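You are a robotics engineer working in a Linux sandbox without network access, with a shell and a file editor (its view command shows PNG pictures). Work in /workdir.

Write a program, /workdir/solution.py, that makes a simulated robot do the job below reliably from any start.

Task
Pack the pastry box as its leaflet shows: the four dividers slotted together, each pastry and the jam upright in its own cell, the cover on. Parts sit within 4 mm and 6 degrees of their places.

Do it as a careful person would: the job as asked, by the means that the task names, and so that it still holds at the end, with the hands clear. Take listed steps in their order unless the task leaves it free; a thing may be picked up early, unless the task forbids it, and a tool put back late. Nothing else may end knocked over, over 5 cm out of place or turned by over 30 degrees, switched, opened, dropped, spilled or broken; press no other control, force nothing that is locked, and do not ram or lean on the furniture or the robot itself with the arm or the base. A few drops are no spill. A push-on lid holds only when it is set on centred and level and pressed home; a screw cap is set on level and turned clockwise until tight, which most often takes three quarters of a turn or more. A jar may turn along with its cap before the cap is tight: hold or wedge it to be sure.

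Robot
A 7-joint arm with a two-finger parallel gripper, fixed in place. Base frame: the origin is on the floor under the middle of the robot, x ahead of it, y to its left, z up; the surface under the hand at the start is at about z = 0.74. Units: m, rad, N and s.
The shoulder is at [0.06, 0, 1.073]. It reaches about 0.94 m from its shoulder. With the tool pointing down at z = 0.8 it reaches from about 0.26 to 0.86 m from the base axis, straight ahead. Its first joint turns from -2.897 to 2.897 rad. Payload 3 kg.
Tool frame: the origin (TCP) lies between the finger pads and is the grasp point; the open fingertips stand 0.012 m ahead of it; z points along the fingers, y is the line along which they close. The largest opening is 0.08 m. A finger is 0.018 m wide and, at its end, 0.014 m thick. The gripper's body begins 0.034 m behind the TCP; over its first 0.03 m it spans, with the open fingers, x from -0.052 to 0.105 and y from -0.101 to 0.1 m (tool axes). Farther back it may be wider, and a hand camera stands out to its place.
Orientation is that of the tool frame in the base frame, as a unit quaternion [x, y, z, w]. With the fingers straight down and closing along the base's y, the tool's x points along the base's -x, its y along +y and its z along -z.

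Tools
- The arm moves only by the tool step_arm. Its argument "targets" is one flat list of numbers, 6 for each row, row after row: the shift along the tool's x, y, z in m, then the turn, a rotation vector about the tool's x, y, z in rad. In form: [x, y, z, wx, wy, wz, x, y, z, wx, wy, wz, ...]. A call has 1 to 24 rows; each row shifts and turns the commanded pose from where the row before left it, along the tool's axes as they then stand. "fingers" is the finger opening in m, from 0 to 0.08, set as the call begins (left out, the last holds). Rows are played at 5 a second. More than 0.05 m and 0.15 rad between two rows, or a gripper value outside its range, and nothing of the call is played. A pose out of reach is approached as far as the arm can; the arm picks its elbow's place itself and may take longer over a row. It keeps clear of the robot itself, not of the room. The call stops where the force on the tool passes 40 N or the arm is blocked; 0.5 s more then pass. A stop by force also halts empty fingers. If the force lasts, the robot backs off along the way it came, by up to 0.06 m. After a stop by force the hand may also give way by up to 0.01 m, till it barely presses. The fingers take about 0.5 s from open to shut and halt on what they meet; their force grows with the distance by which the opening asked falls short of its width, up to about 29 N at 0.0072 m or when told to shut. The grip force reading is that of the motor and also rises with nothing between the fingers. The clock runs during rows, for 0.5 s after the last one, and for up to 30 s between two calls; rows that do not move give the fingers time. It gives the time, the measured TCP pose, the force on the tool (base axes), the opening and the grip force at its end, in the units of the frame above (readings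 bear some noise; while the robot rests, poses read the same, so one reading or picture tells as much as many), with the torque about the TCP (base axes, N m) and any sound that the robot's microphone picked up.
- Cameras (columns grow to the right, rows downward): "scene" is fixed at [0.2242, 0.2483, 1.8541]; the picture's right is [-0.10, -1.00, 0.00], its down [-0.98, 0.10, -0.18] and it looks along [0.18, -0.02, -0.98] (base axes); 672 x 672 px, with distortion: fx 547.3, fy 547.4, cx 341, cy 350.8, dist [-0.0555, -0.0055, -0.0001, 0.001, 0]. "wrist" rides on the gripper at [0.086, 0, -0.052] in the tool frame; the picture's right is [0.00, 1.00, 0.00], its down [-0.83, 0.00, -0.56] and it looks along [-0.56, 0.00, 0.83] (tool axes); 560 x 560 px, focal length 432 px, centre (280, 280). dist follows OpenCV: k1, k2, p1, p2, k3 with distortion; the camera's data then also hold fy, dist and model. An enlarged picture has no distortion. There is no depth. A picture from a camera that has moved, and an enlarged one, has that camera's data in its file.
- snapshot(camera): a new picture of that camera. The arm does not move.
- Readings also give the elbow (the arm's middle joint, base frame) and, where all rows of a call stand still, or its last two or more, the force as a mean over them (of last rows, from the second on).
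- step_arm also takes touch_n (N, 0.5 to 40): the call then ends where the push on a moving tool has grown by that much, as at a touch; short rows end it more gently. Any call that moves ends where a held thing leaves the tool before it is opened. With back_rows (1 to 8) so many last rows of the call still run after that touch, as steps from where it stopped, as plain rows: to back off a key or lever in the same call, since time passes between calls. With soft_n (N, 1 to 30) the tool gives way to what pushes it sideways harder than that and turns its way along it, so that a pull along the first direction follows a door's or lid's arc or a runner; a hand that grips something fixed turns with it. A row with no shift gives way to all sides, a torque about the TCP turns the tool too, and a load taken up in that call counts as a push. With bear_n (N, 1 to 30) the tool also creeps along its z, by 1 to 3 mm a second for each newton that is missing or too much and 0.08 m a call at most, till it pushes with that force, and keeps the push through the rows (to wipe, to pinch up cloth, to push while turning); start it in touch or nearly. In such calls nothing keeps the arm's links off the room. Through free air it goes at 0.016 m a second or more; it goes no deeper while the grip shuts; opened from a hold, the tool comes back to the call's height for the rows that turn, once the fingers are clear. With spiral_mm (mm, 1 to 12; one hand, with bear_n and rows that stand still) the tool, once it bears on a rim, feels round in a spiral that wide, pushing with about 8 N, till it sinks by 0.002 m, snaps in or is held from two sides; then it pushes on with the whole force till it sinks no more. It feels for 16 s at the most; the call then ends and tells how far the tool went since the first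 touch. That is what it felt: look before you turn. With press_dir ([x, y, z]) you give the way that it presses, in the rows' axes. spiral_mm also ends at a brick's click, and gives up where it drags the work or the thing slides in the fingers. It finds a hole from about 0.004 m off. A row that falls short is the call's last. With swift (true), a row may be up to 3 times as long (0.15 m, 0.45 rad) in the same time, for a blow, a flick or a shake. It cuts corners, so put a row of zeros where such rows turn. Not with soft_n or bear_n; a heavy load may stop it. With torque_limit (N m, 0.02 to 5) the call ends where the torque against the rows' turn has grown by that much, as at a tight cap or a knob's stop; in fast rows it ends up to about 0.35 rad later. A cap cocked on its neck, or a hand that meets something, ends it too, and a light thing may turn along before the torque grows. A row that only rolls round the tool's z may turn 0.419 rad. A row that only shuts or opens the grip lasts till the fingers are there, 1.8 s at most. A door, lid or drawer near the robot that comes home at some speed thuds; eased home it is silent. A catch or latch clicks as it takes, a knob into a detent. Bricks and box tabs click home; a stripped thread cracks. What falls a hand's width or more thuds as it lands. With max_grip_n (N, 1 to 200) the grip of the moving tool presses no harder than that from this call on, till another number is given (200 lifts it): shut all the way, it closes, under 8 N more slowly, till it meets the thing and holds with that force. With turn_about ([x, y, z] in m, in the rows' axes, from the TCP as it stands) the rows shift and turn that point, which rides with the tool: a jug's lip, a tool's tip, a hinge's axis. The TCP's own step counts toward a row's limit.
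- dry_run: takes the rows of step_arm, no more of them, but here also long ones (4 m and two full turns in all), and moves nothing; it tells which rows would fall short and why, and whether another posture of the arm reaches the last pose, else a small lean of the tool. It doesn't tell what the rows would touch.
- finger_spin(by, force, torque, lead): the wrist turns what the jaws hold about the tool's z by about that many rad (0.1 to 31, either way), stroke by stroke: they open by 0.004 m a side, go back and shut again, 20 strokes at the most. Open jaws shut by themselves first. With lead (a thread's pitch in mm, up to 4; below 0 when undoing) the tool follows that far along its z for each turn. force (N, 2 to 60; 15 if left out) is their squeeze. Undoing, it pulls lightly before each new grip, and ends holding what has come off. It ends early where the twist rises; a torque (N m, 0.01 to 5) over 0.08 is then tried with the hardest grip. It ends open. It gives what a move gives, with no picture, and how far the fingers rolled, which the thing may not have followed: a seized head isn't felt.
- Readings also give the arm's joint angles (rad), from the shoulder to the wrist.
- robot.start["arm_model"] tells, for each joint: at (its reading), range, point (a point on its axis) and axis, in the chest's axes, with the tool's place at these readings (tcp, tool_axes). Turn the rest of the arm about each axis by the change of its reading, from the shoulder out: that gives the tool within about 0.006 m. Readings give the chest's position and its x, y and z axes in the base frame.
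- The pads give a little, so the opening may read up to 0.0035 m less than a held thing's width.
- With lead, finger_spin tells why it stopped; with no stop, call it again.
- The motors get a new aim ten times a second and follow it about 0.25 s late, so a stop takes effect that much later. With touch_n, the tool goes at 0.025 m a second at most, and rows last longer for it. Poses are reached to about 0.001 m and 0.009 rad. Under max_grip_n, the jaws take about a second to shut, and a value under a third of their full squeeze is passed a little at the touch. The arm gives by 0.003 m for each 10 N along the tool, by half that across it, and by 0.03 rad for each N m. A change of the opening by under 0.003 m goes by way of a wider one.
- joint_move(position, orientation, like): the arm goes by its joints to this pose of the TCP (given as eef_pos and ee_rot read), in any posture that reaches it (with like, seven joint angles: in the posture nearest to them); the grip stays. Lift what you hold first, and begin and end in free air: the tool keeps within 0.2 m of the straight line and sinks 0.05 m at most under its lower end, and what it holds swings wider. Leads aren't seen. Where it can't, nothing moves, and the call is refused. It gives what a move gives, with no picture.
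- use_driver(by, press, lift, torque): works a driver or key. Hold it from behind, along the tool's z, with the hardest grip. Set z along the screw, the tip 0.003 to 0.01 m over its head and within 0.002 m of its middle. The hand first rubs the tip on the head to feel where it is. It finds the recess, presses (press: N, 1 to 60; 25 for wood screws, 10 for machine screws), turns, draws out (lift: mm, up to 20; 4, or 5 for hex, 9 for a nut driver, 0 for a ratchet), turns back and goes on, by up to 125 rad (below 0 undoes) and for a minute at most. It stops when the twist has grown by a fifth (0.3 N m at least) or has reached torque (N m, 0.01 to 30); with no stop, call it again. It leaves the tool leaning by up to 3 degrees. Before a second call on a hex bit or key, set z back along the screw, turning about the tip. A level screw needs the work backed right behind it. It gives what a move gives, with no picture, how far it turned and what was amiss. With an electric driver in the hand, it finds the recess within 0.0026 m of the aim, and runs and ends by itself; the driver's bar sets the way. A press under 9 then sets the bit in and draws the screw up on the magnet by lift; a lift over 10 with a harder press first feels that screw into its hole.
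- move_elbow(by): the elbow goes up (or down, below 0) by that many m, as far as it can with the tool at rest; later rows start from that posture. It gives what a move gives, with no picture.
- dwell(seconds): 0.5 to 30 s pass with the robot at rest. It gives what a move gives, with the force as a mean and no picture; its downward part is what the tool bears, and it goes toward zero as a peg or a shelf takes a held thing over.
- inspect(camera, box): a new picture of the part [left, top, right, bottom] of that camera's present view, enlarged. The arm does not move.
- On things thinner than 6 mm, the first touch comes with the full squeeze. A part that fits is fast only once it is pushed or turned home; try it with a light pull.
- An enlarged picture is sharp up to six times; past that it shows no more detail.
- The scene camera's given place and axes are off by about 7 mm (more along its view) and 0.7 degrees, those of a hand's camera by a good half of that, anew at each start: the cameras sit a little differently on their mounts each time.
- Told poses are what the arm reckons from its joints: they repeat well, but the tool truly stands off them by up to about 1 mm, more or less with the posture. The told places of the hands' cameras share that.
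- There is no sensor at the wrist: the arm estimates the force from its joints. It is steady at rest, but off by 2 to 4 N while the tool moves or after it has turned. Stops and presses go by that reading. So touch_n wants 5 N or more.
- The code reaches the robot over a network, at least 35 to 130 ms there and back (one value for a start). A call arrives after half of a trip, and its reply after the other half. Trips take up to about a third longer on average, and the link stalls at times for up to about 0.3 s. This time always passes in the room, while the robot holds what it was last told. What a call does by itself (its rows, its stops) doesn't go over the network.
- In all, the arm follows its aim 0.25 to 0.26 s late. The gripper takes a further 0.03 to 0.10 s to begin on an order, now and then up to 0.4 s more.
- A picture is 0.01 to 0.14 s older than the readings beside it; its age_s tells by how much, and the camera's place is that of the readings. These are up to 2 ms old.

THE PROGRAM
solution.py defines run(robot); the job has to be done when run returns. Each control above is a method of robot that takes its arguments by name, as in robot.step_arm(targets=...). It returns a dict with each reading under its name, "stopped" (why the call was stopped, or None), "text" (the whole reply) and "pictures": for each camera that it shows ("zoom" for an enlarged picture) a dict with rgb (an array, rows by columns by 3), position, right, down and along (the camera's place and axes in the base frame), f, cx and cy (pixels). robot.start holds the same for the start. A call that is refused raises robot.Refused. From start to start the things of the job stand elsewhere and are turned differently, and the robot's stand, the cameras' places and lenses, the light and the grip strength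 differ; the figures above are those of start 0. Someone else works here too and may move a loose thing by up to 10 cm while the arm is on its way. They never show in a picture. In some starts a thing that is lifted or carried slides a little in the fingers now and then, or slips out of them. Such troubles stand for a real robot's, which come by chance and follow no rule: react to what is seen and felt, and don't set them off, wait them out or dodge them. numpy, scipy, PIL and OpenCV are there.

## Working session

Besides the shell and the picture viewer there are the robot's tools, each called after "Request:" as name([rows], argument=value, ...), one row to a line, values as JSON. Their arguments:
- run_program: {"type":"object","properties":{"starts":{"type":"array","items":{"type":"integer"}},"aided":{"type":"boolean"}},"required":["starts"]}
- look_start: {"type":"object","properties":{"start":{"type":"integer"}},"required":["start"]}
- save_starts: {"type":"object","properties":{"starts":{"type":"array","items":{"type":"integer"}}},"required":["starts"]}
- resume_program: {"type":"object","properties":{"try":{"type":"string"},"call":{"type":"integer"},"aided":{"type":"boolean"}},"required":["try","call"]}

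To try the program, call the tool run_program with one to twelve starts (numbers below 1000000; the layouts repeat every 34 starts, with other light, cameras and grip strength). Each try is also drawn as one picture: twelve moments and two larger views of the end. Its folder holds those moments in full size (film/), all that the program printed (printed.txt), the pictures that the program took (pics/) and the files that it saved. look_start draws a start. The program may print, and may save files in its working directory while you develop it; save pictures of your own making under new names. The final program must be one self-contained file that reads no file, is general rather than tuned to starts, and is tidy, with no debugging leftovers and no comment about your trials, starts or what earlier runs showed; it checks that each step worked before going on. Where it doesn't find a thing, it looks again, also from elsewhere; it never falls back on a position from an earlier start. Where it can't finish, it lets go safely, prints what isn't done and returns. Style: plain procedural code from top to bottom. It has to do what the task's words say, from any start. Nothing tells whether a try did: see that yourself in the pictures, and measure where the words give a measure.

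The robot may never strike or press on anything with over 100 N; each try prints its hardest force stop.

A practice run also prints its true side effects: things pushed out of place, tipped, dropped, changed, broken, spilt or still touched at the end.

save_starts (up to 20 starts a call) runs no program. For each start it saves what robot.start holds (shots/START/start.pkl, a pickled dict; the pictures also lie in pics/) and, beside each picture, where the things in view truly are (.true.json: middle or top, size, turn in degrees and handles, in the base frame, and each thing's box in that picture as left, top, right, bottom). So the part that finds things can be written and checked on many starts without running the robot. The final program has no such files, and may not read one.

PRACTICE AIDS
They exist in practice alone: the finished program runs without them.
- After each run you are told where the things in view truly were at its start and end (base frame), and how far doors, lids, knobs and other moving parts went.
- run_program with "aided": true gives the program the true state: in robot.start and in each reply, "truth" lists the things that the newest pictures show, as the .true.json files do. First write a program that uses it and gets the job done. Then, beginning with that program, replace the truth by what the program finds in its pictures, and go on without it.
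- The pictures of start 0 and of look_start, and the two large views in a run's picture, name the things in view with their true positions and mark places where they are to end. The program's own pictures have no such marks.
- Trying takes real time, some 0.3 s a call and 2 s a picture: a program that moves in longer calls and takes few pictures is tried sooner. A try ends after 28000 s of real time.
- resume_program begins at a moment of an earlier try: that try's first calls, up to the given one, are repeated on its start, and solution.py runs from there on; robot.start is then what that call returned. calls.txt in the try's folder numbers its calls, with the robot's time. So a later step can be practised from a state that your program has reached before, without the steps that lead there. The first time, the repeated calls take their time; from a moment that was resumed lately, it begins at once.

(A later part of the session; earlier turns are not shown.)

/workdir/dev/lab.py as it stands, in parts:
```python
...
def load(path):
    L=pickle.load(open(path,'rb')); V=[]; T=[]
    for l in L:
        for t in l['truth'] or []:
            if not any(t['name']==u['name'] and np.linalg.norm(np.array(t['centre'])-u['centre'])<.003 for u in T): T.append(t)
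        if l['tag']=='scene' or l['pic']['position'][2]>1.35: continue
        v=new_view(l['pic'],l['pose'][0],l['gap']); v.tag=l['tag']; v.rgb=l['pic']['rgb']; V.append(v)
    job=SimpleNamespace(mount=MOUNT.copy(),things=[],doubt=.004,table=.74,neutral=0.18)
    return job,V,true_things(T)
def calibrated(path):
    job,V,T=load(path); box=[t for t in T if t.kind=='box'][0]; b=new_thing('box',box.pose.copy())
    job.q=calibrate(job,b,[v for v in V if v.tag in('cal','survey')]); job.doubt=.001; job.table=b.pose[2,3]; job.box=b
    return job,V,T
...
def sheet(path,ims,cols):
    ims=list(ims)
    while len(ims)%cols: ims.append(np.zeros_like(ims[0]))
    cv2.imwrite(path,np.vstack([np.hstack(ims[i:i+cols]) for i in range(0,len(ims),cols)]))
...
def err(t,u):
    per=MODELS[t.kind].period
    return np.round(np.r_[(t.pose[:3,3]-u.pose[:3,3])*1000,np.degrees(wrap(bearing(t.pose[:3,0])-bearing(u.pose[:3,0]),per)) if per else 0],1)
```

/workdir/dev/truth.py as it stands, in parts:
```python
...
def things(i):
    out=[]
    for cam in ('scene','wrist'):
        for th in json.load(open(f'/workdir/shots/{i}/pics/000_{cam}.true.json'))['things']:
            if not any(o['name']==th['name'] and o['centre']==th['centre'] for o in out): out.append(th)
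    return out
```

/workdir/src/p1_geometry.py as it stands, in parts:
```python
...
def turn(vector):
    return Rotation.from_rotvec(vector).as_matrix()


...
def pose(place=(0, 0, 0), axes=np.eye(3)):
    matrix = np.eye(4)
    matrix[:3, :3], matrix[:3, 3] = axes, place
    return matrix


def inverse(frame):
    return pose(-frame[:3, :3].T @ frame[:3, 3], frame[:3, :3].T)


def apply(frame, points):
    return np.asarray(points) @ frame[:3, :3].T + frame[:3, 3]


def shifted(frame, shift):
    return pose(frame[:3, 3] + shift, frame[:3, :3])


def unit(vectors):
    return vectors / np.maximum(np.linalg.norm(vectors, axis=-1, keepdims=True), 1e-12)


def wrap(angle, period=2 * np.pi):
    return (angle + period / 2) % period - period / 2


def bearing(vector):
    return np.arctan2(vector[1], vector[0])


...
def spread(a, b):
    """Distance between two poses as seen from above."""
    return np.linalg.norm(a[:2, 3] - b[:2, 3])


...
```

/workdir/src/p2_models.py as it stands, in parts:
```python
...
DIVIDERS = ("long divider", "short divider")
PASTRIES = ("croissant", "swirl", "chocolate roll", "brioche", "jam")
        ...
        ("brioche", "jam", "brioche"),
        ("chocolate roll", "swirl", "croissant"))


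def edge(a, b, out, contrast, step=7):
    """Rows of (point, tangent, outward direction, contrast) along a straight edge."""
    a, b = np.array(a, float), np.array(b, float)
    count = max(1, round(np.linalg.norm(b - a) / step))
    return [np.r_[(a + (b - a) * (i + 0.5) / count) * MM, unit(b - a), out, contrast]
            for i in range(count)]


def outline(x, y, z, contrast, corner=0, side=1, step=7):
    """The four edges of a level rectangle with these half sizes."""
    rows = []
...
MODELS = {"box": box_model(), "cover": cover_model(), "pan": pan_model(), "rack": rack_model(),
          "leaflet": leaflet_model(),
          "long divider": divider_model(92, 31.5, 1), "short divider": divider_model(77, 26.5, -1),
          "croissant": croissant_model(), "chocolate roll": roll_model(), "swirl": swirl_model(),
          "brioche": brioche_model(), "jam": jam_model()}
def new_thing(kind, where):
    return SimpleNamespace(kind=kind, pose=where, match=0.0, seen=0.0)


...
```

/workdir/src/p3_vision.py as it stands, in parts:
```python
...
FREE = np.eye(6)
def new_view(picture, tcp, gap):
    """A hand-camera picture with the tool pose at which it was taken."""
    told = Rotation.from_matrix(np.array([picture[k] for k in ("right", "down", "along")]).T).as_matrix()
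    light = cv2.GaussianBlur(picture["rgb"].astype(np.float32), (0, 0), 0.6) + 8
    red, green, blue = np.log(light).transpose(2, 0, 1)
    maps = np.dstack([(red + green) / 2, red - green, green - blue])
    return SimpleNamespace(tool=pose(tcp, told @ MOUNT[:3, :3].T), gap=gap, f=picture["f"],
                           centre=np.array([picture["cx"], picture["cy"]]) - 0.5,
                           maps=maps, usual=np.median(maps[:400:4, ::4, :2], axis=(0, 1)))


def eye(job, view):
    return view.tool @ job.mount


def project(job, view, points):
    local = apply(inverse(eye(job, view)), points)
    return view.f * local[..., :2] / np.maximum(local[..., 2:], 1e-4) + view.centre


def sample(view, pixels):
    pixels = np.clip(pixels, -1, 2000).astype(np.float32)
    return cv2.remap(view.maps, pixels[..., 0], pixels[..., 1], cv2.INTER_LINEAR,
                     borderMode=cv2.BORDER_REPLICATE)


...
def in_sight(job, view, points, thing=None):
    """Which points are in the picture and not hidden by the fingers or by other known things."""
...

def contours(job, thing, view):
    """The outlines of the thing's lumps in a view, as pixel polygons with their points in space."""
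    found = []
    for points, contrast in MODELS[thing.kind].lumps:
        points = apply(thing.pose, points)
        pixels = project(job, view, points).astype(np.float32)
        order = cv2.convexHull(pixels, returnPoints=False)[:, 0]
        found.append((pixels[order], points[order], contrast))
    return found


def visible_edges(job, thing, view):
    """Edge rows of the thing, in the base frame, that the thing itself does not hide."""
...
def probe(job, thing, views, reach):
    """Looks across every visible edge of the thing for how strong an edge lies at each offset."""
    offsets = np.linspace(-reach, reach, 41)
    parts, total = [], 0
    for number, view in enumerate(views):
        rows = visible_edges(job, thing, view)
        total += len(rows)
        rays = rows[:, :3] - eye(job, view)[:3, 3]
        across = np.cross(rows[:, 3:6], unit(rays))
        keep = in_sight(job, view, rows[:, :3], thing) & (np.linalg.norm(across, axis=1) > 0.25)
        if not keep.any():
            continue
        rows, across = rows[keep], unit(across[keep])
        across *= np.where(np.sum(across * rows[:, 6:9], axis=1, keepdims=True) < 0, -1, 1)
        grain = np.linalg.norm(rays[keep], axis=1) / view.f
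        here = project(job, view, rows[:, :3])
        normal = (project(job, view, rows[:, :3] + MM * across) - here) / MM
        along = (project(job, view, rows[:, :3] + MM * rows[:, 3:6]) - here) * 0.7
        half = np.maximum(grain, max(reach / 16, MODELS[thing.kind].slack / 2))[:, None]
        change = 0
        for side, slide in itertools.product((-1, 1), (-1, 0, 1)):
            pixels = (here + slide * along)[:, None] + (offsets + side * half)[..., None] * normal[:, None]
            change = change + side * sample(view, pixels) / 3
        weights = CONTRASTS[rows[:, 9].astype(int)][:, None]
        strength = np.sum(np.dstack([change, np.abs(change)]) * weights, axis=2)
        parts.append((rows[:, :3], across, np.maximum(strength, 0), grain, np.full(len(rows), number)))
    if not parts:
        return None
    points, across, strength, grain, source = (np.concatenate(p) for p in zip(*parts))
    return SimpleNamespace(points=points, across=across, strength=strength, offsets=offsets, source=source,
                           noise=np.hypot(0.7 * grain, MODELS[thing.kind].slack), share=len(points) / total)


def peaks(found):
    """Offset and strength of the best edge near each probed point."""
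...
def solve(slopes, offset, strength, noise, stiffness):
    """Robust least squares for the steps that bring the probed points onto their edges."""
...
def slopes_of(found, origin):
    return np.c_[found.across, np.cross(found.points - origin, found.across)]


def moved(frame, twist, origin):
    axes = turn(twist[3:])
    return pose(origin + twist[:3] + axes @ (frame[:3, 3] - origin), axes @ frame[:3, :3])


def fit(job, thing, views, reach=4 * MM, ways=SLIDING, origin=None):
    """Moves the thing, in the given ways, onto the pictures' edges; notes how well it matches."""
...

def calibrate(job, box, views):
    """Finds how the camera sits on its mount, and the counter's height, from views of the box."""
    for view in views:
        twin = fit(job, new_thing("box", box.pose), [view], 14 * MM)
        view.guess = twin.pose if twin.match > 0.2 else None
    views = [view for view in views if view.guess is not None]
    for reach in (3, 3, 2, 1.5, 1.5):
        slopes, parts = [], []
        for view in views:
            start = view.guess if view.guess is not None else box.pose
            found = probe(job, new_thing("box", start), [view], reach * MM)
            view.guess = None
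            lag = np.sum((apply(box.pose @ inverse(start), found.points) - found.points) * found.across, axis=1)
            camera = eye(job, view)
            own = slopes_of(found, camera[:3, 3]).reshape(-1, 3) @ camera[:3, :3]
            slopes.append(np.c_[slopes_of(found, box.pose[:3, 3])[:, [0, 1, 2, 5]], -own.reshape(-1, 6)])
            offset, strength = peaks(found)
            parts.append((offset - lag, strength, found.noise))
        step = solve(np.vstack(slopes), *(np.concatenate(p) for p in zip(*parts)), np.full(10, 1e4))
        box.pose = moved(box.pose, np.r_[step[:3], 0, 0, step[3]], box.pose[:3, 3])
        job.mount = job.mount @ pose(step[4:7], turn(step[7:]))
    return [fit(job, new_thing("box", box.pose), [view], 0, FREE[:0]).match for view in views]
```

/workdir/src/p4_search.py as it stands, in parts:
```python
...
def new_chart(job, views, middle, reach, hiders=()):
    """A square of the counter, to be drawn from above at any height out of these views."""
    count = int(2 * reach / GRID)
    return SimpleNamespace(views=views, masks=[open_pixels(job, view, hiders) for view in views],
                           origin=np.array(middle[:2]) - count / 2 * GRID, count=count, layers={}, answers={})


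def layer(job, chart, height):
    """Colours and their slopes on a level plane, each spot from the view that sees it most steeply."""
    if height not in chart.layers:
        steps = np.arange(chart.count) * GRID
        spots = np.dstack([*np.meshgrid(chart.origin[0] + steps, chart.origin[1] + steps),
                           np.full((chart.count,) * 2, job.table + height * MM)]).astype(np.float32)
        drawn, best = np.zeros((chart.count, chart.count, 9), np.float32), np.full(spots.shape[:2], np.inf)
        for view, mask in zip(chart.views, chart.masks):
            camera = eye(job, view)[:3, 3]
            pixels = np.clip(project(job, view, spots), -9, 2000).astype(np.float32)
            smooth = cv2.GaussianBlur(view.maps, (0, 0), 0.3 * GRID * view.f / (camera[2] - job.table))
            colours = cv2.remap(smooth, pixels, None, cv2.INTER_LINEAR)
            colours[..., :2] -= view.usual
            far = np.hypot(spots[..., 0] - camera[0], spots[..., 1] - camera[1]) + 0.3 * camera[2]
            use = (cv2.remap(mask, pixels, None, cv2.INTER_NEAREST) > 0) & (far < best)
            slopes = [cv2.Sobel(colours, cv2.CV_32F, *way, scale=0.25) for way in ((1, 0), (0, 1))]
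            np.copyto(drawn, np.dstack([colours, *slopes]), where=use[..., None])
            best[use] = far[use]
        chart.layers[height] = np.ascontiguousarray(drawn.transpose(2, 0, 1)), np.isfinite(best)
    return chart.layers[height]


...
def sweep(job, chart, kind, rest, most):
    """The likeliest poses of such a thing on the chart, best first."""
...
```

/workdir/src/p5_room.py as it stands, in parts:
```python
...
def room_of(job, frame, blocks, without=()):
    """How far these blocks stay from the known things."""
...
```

View /workdir/view/a.png

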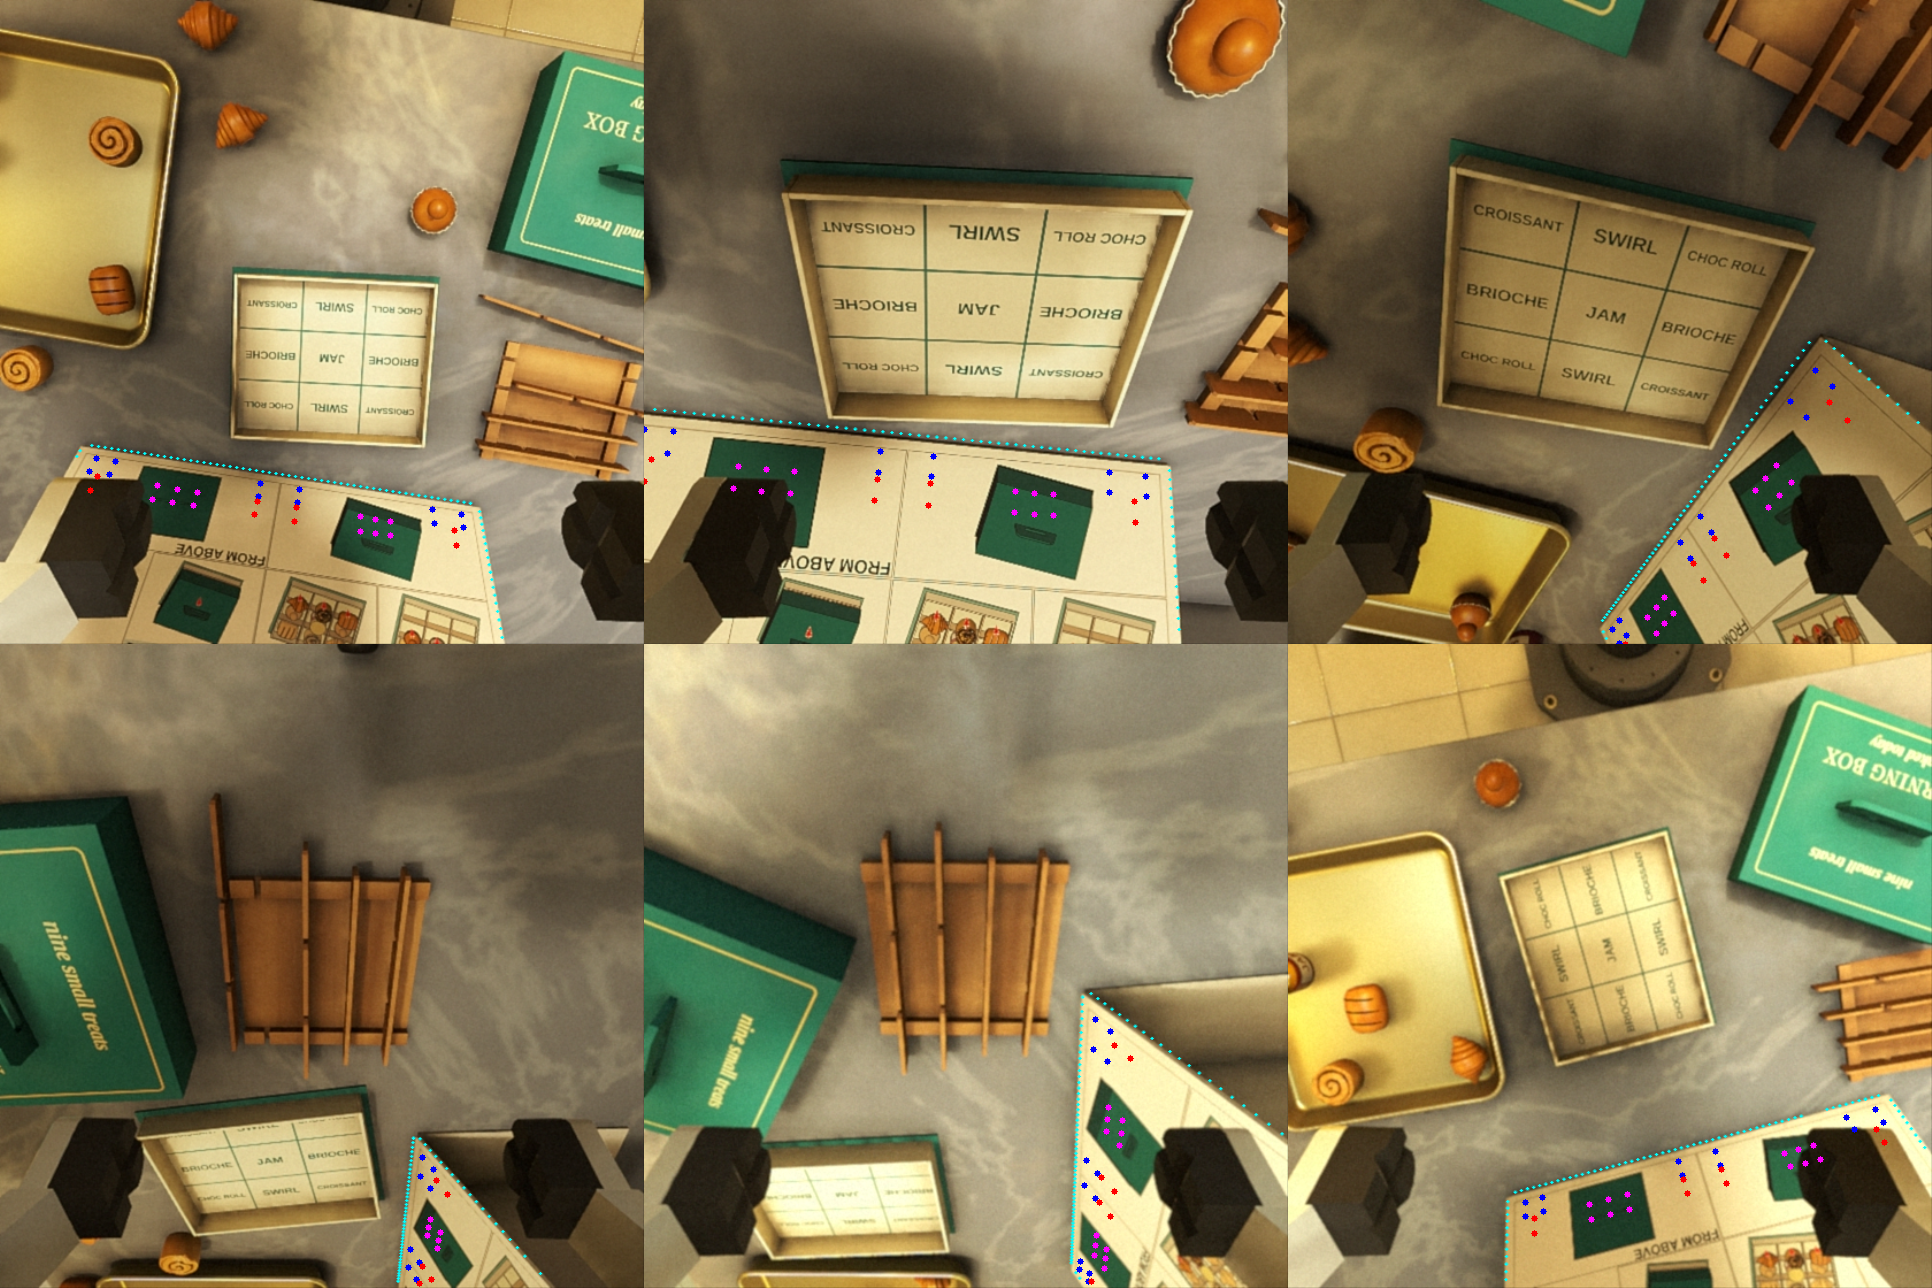

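View /workdir/view/b.png

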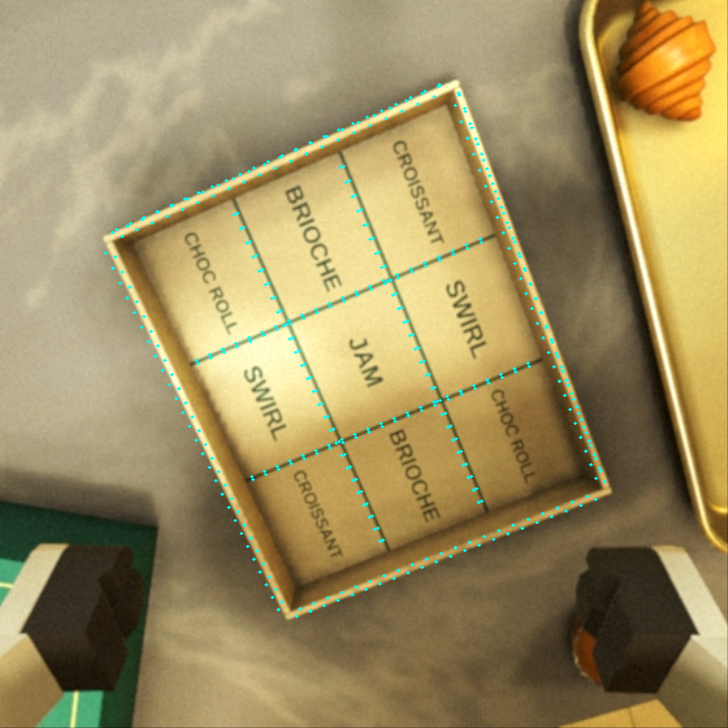

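```bash
cd /workdir; cat > dev/t12.py <<'E'
exec(open('dev/lab.py').read())
A={'box':[], 'cover':[]}
g=np.stack(np.meshgrid(np.arange(-90,90.1,.5),np.arange(75,-75.1,-.5)),-1)
for p in sorted(glob.glob('runs/009_start*')):
    job,V,T=calibrated(p+'/log.pkl')
    for kind,z,tag in (('box',3,'cal'),('cover',49.3,'cover')):
        t=[t for t in T if t.kind==kind][0]; t.pose[2,3]=job.table
        for v in V:
            if v.tag==tag:
                u=fit(job,new_thing(kind,t.pose.copy()),[v])
                L=sample(v,project(job,v,apply(u.pose,np.dstack([g,np.full(g.shape[:2],z)])*MM)))[...,0]
                A[kind].append(L-cv2.GaussianBlur(L,(0,0),12))
ims=[]
for k in A:
    m=np.median(A[k],0); a=cv2.GaussianBlur(m-m[::-1,::-1],(0,0),2 if k=='box' else 6)
    ims+= [cv2.resize(np.uint8(np.clip(128+x*s,0,255)),None,fx=2,fy=2) for x,s in ((m,200),(a,300))]
    if k=='box':
        ok=(abs(g[...,0])<84)&(abs(g[...,1])<62)
        mx=(ndimage.maximum_filter(a,9)==a)&ok; ys,xs=np.nonzero(mx); o=np.argsort(-a[ys,xs])[:14]
        P=g[ys[o],xs[o]]; print(P.tolist(),a[ys[o],xs[o]].round(2))
        print(np.round([np.mean(cv2.GaussianBlur(L-L[::-1,::-1],(0,0),1.5)[ys[o[:10]],xs[o[:10]]]) for L in A[k]],2))
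    else:
        ok=(abs(g[...,0])<84)&(abs(g[...,1])<70); a=cv2.GaussianBlur(m-m[::-1,::-1],(0,0),3)
        print([(g[i,0,1],round(float(a[i,60:300].mean()),2)) for i in range(160,300,6)])
sheet('view/a.png',ims,2)
E
python dev/t12.py | sed 's/np.float64//g'
```

```text
[[-64.5, 0.0], [-10.5, -0.5], [59.5, 0.0], [17.0, 51.0], [-38.0, -0.5], [17.0, -53.0], [70.0, 0.0], [-54.0, 0.0], [6.5, 49.5], [8.0, -50.0], [6.5, -55.0], [8.0, 54.0], [17.0, 55.0], [2.0, 1.0]] [0.37 0.36 0.36 0.35 0.34 0.34 0.32 0.31 0.3  0.29 0.29 0.29 0.29 0.27]
[0.42 0.5  0.47 0.45 0.52 0.43 0.4  0.42 0.38 0.38 0.45 0.35 0.55 0.54 0.5  0.53 0.59 0.45 0.29 0.33 0.25 0.28 0.33 0.26 0.38 0.43 0.32 0.35 0.44 0.33 0.48 0.52 0.45 0.48 0.55 0.47]
[((-5.0), -0.04), ((-8.0), -0.11), ((-11.0), -0.01), ((-14.0), 0.03), ((-17.0), 0.01), ((-20.0), -0.02), ((-23.0), -0.06), ((-26.0), -0.11), ((-29.0), -0.02), ((-32.0), 0.24), ((-35.0), 0.25), ((-38.0), 0.15), ((-41.0), -0.11), ((-44.0), -0.35), ((-47.0), -0.22), ((-50.0), -0.02), ((-53.0), 0.03), ((-56.0), 0.15), ((-59.0), 0.21), ((-62.0), 0.11), ((-65.0), -0.07), ((-68.0), -0.06), ((-71.0), -0.04), ((-74.0), -0.07)]
```

View /workdir/view/a.png

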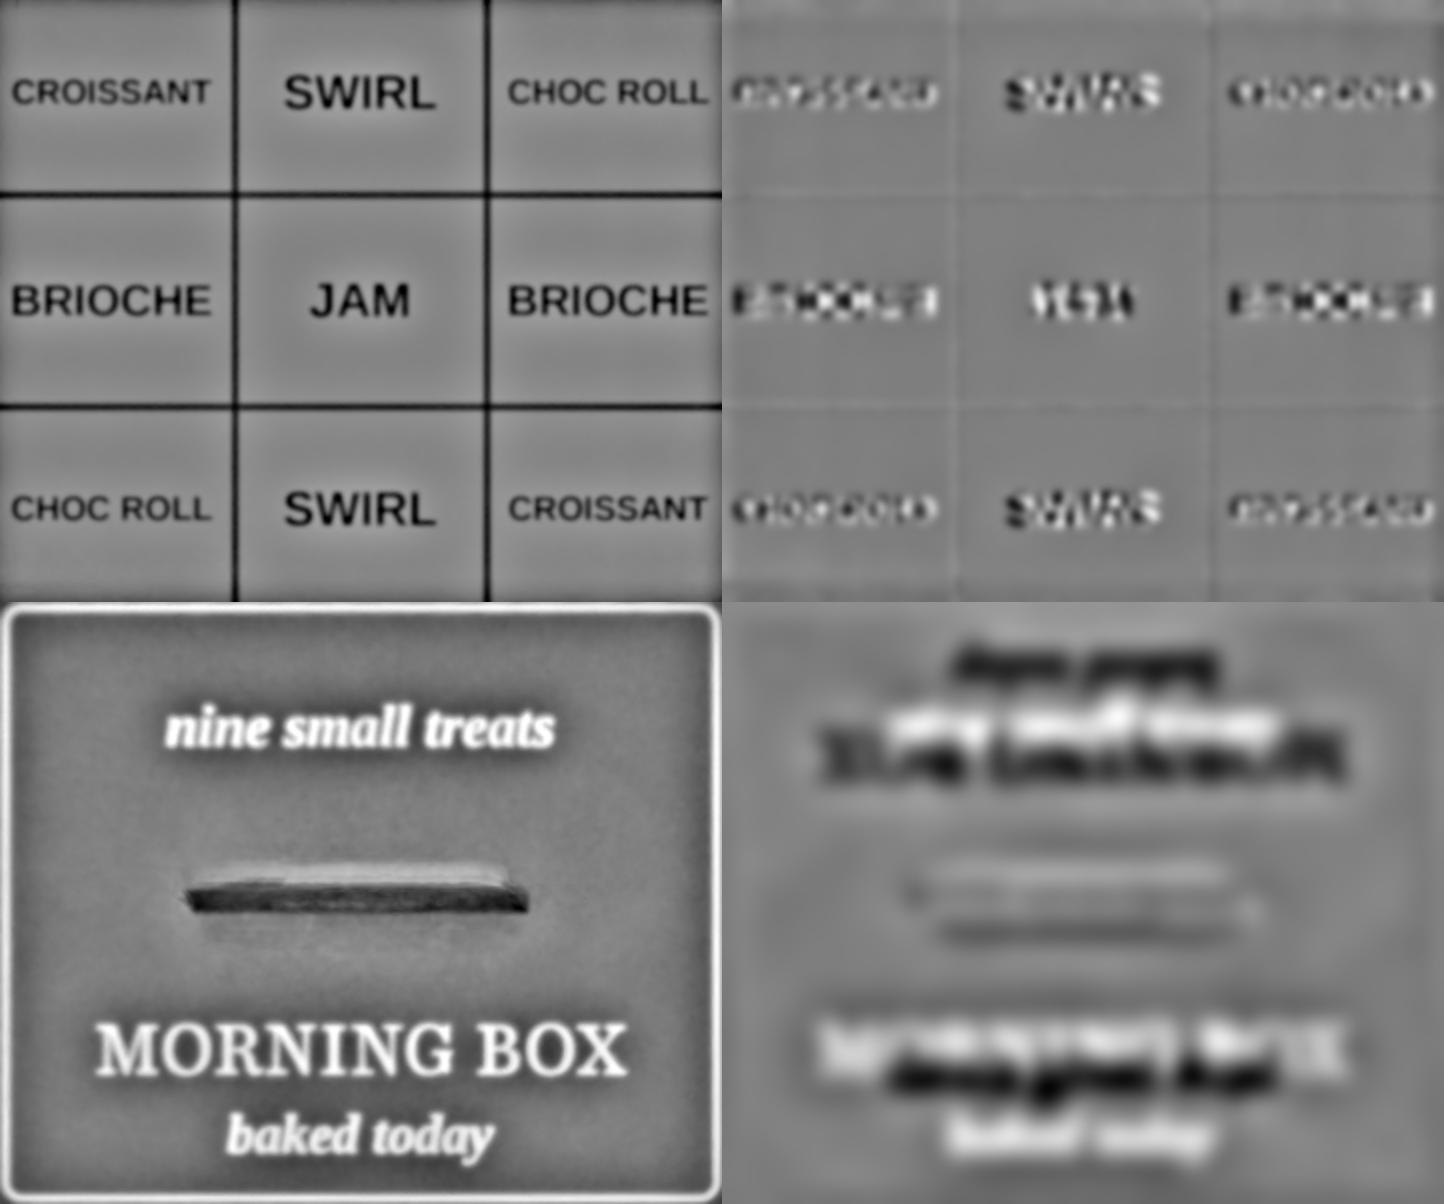

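```bash
cd /workdir; python - <<'E'
s=open('/workdir/src/p2_models.py').read()
s=s.replace('''        ("chocolate roll", "swirl", "croissant"))
''','''        ("chocolate roll", "swirl", "croissant"))
COUNTS = {"leaflet": 1, "box": 1, "cover": 1, "pan": 1, "rack": 1, "long divider": 2, "short divider": 2,
          "croissant": 2, "swirl": 2, "chocolate roll": 2, "brioche": 2, "jam": 1}

# Spots of the print that are lighter than the spots half a turn from them.
PRINTS = {"box": [(x, 0, 3) for x in (-64.5, -54, -38, -10.5, 59.5, 70)] + [(17, 51, 3), (17, -53, 3)],
          "cover": [(x, -59, 49.3) for x in range(-30, 31, 2)] + [(x, -34, 49.3) for x in range(-64, 65, 4)]}

# A pastry's top: its height, and the ranges of how deep its dark lines are and of how red it is.
TOPS = {"croissant": (27, (0.08, 0.45), (0.28, 0.75)), "chocolate roll": (29, (0.2, 3), (0.28, 0.75)),
        "swirl": (29, (0.22, 3), (0.14, 0.47)), "brioche": (28, (0.04, 0.35), (0.42, 0.85)),
        "jam": (42, (0.001, 0.05), (0.05, 0.42))}
''')
s=s.replace("return SimpleNamespace(kind=kind, pose=where, match=0.0, seen=0.0)","return SimpleNamespace(kind=kind, pose=where, match=0.0, seen=0.0, packed=False, spoilt=[])")
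open('/workdir/src/p2_models.py','w').write(s)

s=open('/workdir/src/p3_vision.py').read()
s=s.replace('''                           maps=maps, usual=np.median(maps[:400:4, ::4, :2], axis=(0, 1)))''','''                           maps=maps, usual=np.median(maps[:400:4, ::4], axis=(0, 1)))''')
s=s.replace('''    for number, view in enumerate(views):
        rows = visible_edges(job, thing, view)
        total += len(rows)
''','''    for view in views:
        if not near_picture(job, view, thing):
            continue
        rows = visible_edges(job, thing, view)
''').replace("parts, total = [], 0","parts, share = [], 0").replace('''        rows, across = rows[keep], unit(across[keep])
''','''        share = max(share, keep.mean())
        rows, across = rows[keep], unit(across[keep])
''').replace(", grain, np.full(len(rows), number)))",", grain))").replace("grain, source = (","grain = (").replace(" source=source,\n                           noise=np.hypot(0.7 * grain, MODELS[thing.kind].slack), share=len(points) / total)"," share=share,\n                           noise=np.hypot(0.7 * grain, MODELS[thing.kind].slack))")
s=s.replace('''def contours(job''','''def near_picture(job, view, thing):
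    local = apply(inverse(eye(job, view)), thing.pose[:3, 3])
    return np.abs(local[:2]).max() < local[2] * view.centre[0] / view.f + 1.8 * MODELS[thing.kind].size


def contours(job''')
a=s.index('def calibrate')
s=s[:a]+'''def likeness(job, thing, views):
    """From 0 to 1, how well the top of a pastry has the dark lines and the redness of its kind."""
    height, lines, redness = TOPS[thing.kind]
    steps = np.arange(-12, 13)
    spots = apply(thing.pose, np.dstack([*np.meshgrid(steps, steps), np.full((25, 25), height)]) * MM)
    views = [view for view in views if in_sight(job, view, spots[::8, ::8].reshape(-1, 3), thing).mean() > 0.9]
    if not views or thing.pose[2, 2] < 0.9:
        return 0.85
    view = max(views, key=lambda view: unit(eye(job, view)[:3, 3] - thing.pose[:3, 3])[2])
    light, red, _ = sample(view, project(job, view, spots)).transpose(2, 0, 1)
    depth = max(np.percentile(ndimage.grey_closing(light, (5, 5)) - light, 90), 0.002)
    red = np.median(red) - job.neutral
    miss = np.log(depth / np.clip(depth, *lines)) / 1.0, (red - np.clip(red, *redness)) / 0.2
    return np.exp(-np.hypot(*miss))


def read_heading(job, thing, views):
    """Turns the box or the cover half round if its print shows that it faces the other way."""
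    spots, lighter = np.array(PRINTS[thing.kind]) * MM, 0
    for view in views:
        pair = apply(thing.pose, np.array([spots, spots * (-1, -1, 1)]))
        light = sample(view, project(job, view, pair))[..., 0]
        lighter += np.sum((light[0] - light[1])[in_sight(job, view, pair[0], thing)
                                                & in_sight(job, view, pair[1], thing)])
    if lighter < 0:
        thing.pose = thing.pose @ pose(axes=turn(np.pi * Z))


def calibrate(job, box, views):
    """Finds how the camera sits on its mount, and the counter's height, from views of the box."""
    twins = [fit(job, new_thing("box", box.pose), [view], 14 * MM) for view in views]
    pairs = [(view, twin.pose) for view, twin in zip(views, twins) if twin.match > 0.2 and twin.seen > 0.35]
    for stage in range(7):
        slopes, parts = [], []
        for view, start in pairs:
            found = probe(job, new_thing("box", start), [view], (3 if stage < 3 else 1.5) * MM)
            lag = np.sum((apply(box.pose @ inverse(start), found.points) - found.points) * found.across, axis=1)
            camera = eye(job, view)
            own = slopes_of(found, camera[:3, 3]).reshape(-1, 3) @ camera[:3, :3]
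            slopes.append(np.c_[slopes_of(found, box.pose[:3, 3])[:, [0, 1, 2, 5]], -own.reshape(-1, 6)])
            offset, strength = peaks(found)
            parts.append((offset - lag, strength, found.noise))
        step = solve(np.vstack(slopes), *(np.concatenate(p) for p in zip(*parts)), np.full(10, 1e4))
        box.pose = moved(box.pose, np.r_[step[:3], 0, 0, step[3]], box.pose[:3, 3])
        job.mount = job.mount @ pose(step[4:7], turn(step[7:]))
        agree = [fit(job, new_thing("box", box.pose), [view], 0, FREE[:0]).match for view, _ in pairs]
        pairs = [(view, box.pose) for (view, _), match in zip(pairs, agree)
                 if stage != 3 or match > 0.7 * np.median(agree)]
    job.table = box.pose[2, 3]
    return sum(match > 0.55 for match in agree)
'''
s=s.replace("    if not pairs","    if not pairs")
open('/workdir/src/p3_vision.py','w').write(s)
s=open('/workdir/src/p4_search.py').read()
s=s.replace("colours[..., :2] -= view.usual","colours -= np.float32([view.usual[0], job.neutral, 0])")
s+='''

def missing(job, kind):
    return COUNTS[kind] - sum(thing.kind == kind for thing in job.things)


def known(job, kind):
    return next((thing for thing in job.things if thing.kind == kind), None)


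def forget(job, thing):
    job.things = [other for other in job.things if other is not thing]


def ground(job, place):
    """The height of what a thing at this place stands on."""
    for kind, half, height in (("box", (93, 78), 3), ("pan", (115, 128), 1.3), ("rack", (68, 62), 2)):
        holder = known(job, kind)
        if holder and np.all(np.abs(apply(inverse(holder.pose), place)[:2]) < np.array(half) * MM):
            return job.table + height * MM
    return job.table


def settle(job, thing):
    """Sets a part's height by what it stands on."""
    if thing.kind in DIVIDERS + PASTRIES:
        rest = max(MODELS[thing.kind].rests, key=lambda rest: rest[2, :3] @ thing.pose[2, :3])
        thing.pose = shifted(thing.pose, (ground(job, thing.pose[:3, 3]) + rest[2, 3] - thing.pose[2, 3]) * Z)
    return thing


def judge(job, thing, views, reach):
    """Fits a thing, and lowers its match by what else speaks against it."""
    fit(job, thing, views, reach)
    if thing.kind in PASTRIES:
        thing.match *= likeness(job, thing, views)
    return thing


def guesses_at(job, views, place, kinds, fallen):
    """Pastries of these kinds, turned every way, fitted to what lies at this place."""
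    guesses = []
    for kind in kinds:
        shape = MODELS[kind]
        for rest in shape.rests[1:] if fallen else shape.rests[:1]:
            period = shape.period if abs(rest[2, 2]) > 0.99 else 2 * np.pi
            for angle in np.arange(0, period + 0.01 * (period == 0), np.pi / 4):
                guess = settle(job, new_thing(kind, pose(place, turn(angle * Z)) @ rest))
                if likeness(job, guess, views) > 0.45:
                    guesses.append(judge(job, guess, views, 9 * MM))
    return guesses


def admit(job, guesses, least):
    """Adds the best of these guesses to the known things, as far as such things are missing."""
    for guess in guesses:
        guess.match -= 0.06 * sum(kind == guess.kind and spread(where, guess.pose) < 0.015
                                  for kind, where in job.mistakes)
    for guess in sorted(guesses, key=lambda guess: -guess.match):
        if (guess.match > least and guess.seen > 0.25 and missing(job, guess.kind)
                and room_of(job, guess.pose, MODELS[guess.kind].blocks) > -6 * MM
                and not any(guess.kind in DIVIDERS and other.kind in DIVIDERS and alongside(guess, other)
                            for other in job.things)):
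            job.things.append(guess)


def alongside(a, b):
    """Whether two dividers would be much the same piece."""
    local = inverse(a.pose) @ b.pose
    return abs(local[0, 0]) > 0.9 and abs(local[0, 3]) < 0.12 and np.hypot(*local[1:3, 3]) < 9 * MM


def discover(job, views, middle, reach, kinds=COUNTS, fallen=False):
    """Searches the views for the things of these kinds that are missing."""
    wanted = [kind for kind in kinds if missing(job, kind)]
    chart = new_chart(job, views, middle, reach)
    for kind in (kind for kind in wanted if kind not in DIVIDERS + PASTRIES):
        guesses = [guess for guess in sweep(job, chart, kind, MODELS[kind].rests[0], 4) if guess.score > 0.5]
        admit(job, [fit(job, fit(job, guess, views, 20 * MM), views, 6 * MM) for guess in guesses], 0.6)
        if kind == "cover" and known(job, kind):
            read_heading(job, known(job, kind), views)
    chart = new_chart(job, views, middle, reach, [t for t in job.things if t.kind in ("leaflet", "cover")])
    guesses = [fit(job, settle(job, guess), views, 9 * MM) for kind in wanted if kind in DIVIDERS
               for rest in MODELS[kind].rests[:3 if fallen else 1] for guess in sweep(job, chart, kind, rest, 12)]
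    admit(job, guesses, 0.68)
    pastries = [kind for kind in wanted if kind in PASTRIES]
    places, guesses = [thing.pose for thing in job.things if thing.kind in PASTRIES], []
    for kind in ("brioche", "jam", "chocolate roll") if pastries else ():
        for spot in sweep(job, chart, kind, MODELS[kind].rests[0], 14):
            if spot.score > 0.6 and all(spread(spot.pose, place) > 12 * MM for place in places):
                places.append(spot.pose)
                guesses += guesses_at(job, views, spot.pose[:3, 3], pastries, False)
                guesses += guesses_at(job, views, spot.pose[:3, 3], pastries, True) if fallen else []
    admit(job, guesses, 0.62)
'''
open('/workdir/src/p4_search.py','w').write(s)
s=open('/workdir/dev/lab.py').read()
s=s.replace("neutral=0.18)","mistakes=[],neutral=np.median([v.usual[1] for v in V if v.tag=='survey'] or [.17]))")
open('/workdir/dev/lab.py','w').write(s)
E
cat > dev/t13.py <<'E'
exec(open('dev/lab.py').read())
np.set_printoptions(legacy='1.25')
for p in sys.argv[1:]:
    job,V,T=calibrated('runs/009_start%s/log.pkl'%p); S=[v for v in V if v.tag=='survey']
    mid=SHOULDER+.5*unit((job.box.pose[:3,3]-SHOULDER)*(1,1,0)); t0=time.time()
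    discover(job,S,mid,.62,[k for k in COUNTS if k not in DIVIDERS]); t1=time.time()
    discover(job,[v for v in V if v.tag=='rack'][1:],known(job,'rack').pose[:3,3],.22,DIVIDERS)
    out=[]
    for t in job.things:
        u=min([u for u in T if u.kind==t.kind] or [t],key=lambda u:spread(u.pose,t.pose)); e=err(t,u)
        if t.kind=='cover': e[3]=np.degrees(wrap(bearing(t.pose[:3,0])-bearing(u.pose[:3,0])))
        out.append('%s %.2f %.0f,%.0f'%(t.kind[:4],t.match,np.hypot(*e[:2]),e[3]))
    print(p,job.q,'%.0fs %.0fs'%(t1-t0,time.time()-t1),' | '.join(out),'MISSING',[k for k in COUNTS if missing(job,k)])
E
(python dev/t13.py 12 14 23 > /tmp/a.txt 2>&1 &  python dev/t13.py 24 25 26 > /tmp/b.txt 2>&1; wait); cat /tmp/a.txt /tmp/b.txt
```

```text
12 9 38s 2s leaf 0.96 3,0 | box 0.86 0,0 | cove 0.86 1,0 | pan 0.90 0,-0 | rack 0.90 0,0 | brio 0.94 0,0 | choc 0.92 0,-1 | brio 0.92 1,0 | jam 0.90 1,0 | croi 0.89 1,1 | choc 0.89 0,-0 | swir 0.87 1,0 | croi 0.84 0,1 | swir 0.80 1,0 | shor 0.86 0,0 | long 0.86 0,0 | shor 0.84 1,0 | long 0.84 0,0 MISSING []
14 8 32s 2s leaf 0.85 120,-0 | box 0.84 0,0 | cove 0.82 1,-0 | pan 0.91 1,-0 | rack 0.92 0,-0 | brio 0.97 0,0 | brio 0.91 0,0 | swir 0.91 0,0 | jam 0.90 1,0 | choc 0.88 1,-2 | choc 0.88 1,-1 | croi 0.87 1,-1 | swir 0.86 1,0 | croi 0.80 0,1 | shor 0.84 0,-0 | shor 0.81 0,0 | long 0.80 0,0 | long 0.79 1,0 MISSING []
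23 9 28s 1s leaf 0.94 2,-0 | box 0.86 1,0 | cove 0.86 1,-0 | pan 0.87 1,-0 | rack 0.87 1,-0 | brio 0.93 3,0 | brio 0.92 2,0 | choc 0.91 2,-2 | choc 0.90 2,-0 | jam 0.90 1,0 | swir 0.86 1,0 | croi 0.85 2,-1 | swir 0.84 1,0 | croi 0.76 1,0 | shor 0.83 1,-0 | long 0.82 2,-0 | shor 0.81 1,-0 MISSING ['long divider']
24 8 32s 2s leaf 0.84 3,0 | box 0.78 1,0 | cove 0.78 0,-0 | pan 0.93 1,0 | rack 0.88 0,-0 | choc 0.93 0,-0 | brio 0.89 1,0 | swir 0.89 1,0 | jam 0.89 1,0 | swir 0.87 1,0 | croi 0.86 1,0 | choc 0.83 0,-0 | croi 0.81 0,-1 | long 0.82 0,-0 | shor 0.81 0,-0 | shor 0.80 1,-0 | long 0.80 1,-0 MISSING ['brioche']
25 7 28s 2s leaf 0.88 4,0 | box 0.84 1,0 | cove 0.80 0,0 | pan 0.92 1,-0 | rack 0.73 30,0 | brio 0.96 0,0 | brio 0.92 0,0 | jam 0.91 1,0 | choc 0.90 1,-2 | choc 0.90 1,-1 | swir 0.86 1,0 | swir 0.85 1,0 | croi 0.84 1,0 | croi 0.84 1,5 | long 0.83 0,-0 | shor 0.81 1,0 | shor 0.79 0,0 | long 0.68 1,-0 MISSING []
26 9 33s 2s leaf 0.91 3,0 | box 0.88 0,0 | cove 0.85 0,-0 | pan 0.88 0,-0 | rack 0.92 0,0 | brio 0.95 0,0 | jam 0.91 1,0 | brio 0.91 1,0 | croi 0.88 1,0 | choc 0.88 1,-1 | swir 0.87 0,0 | choc 0.87 1,-2 | croi 0.86 2,-1 | swir 0.82 3,0 | shor 0.90 0,0 | shor 0.81 0,0 | long 0.78 1,-0 MISSING ['long divider']
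```

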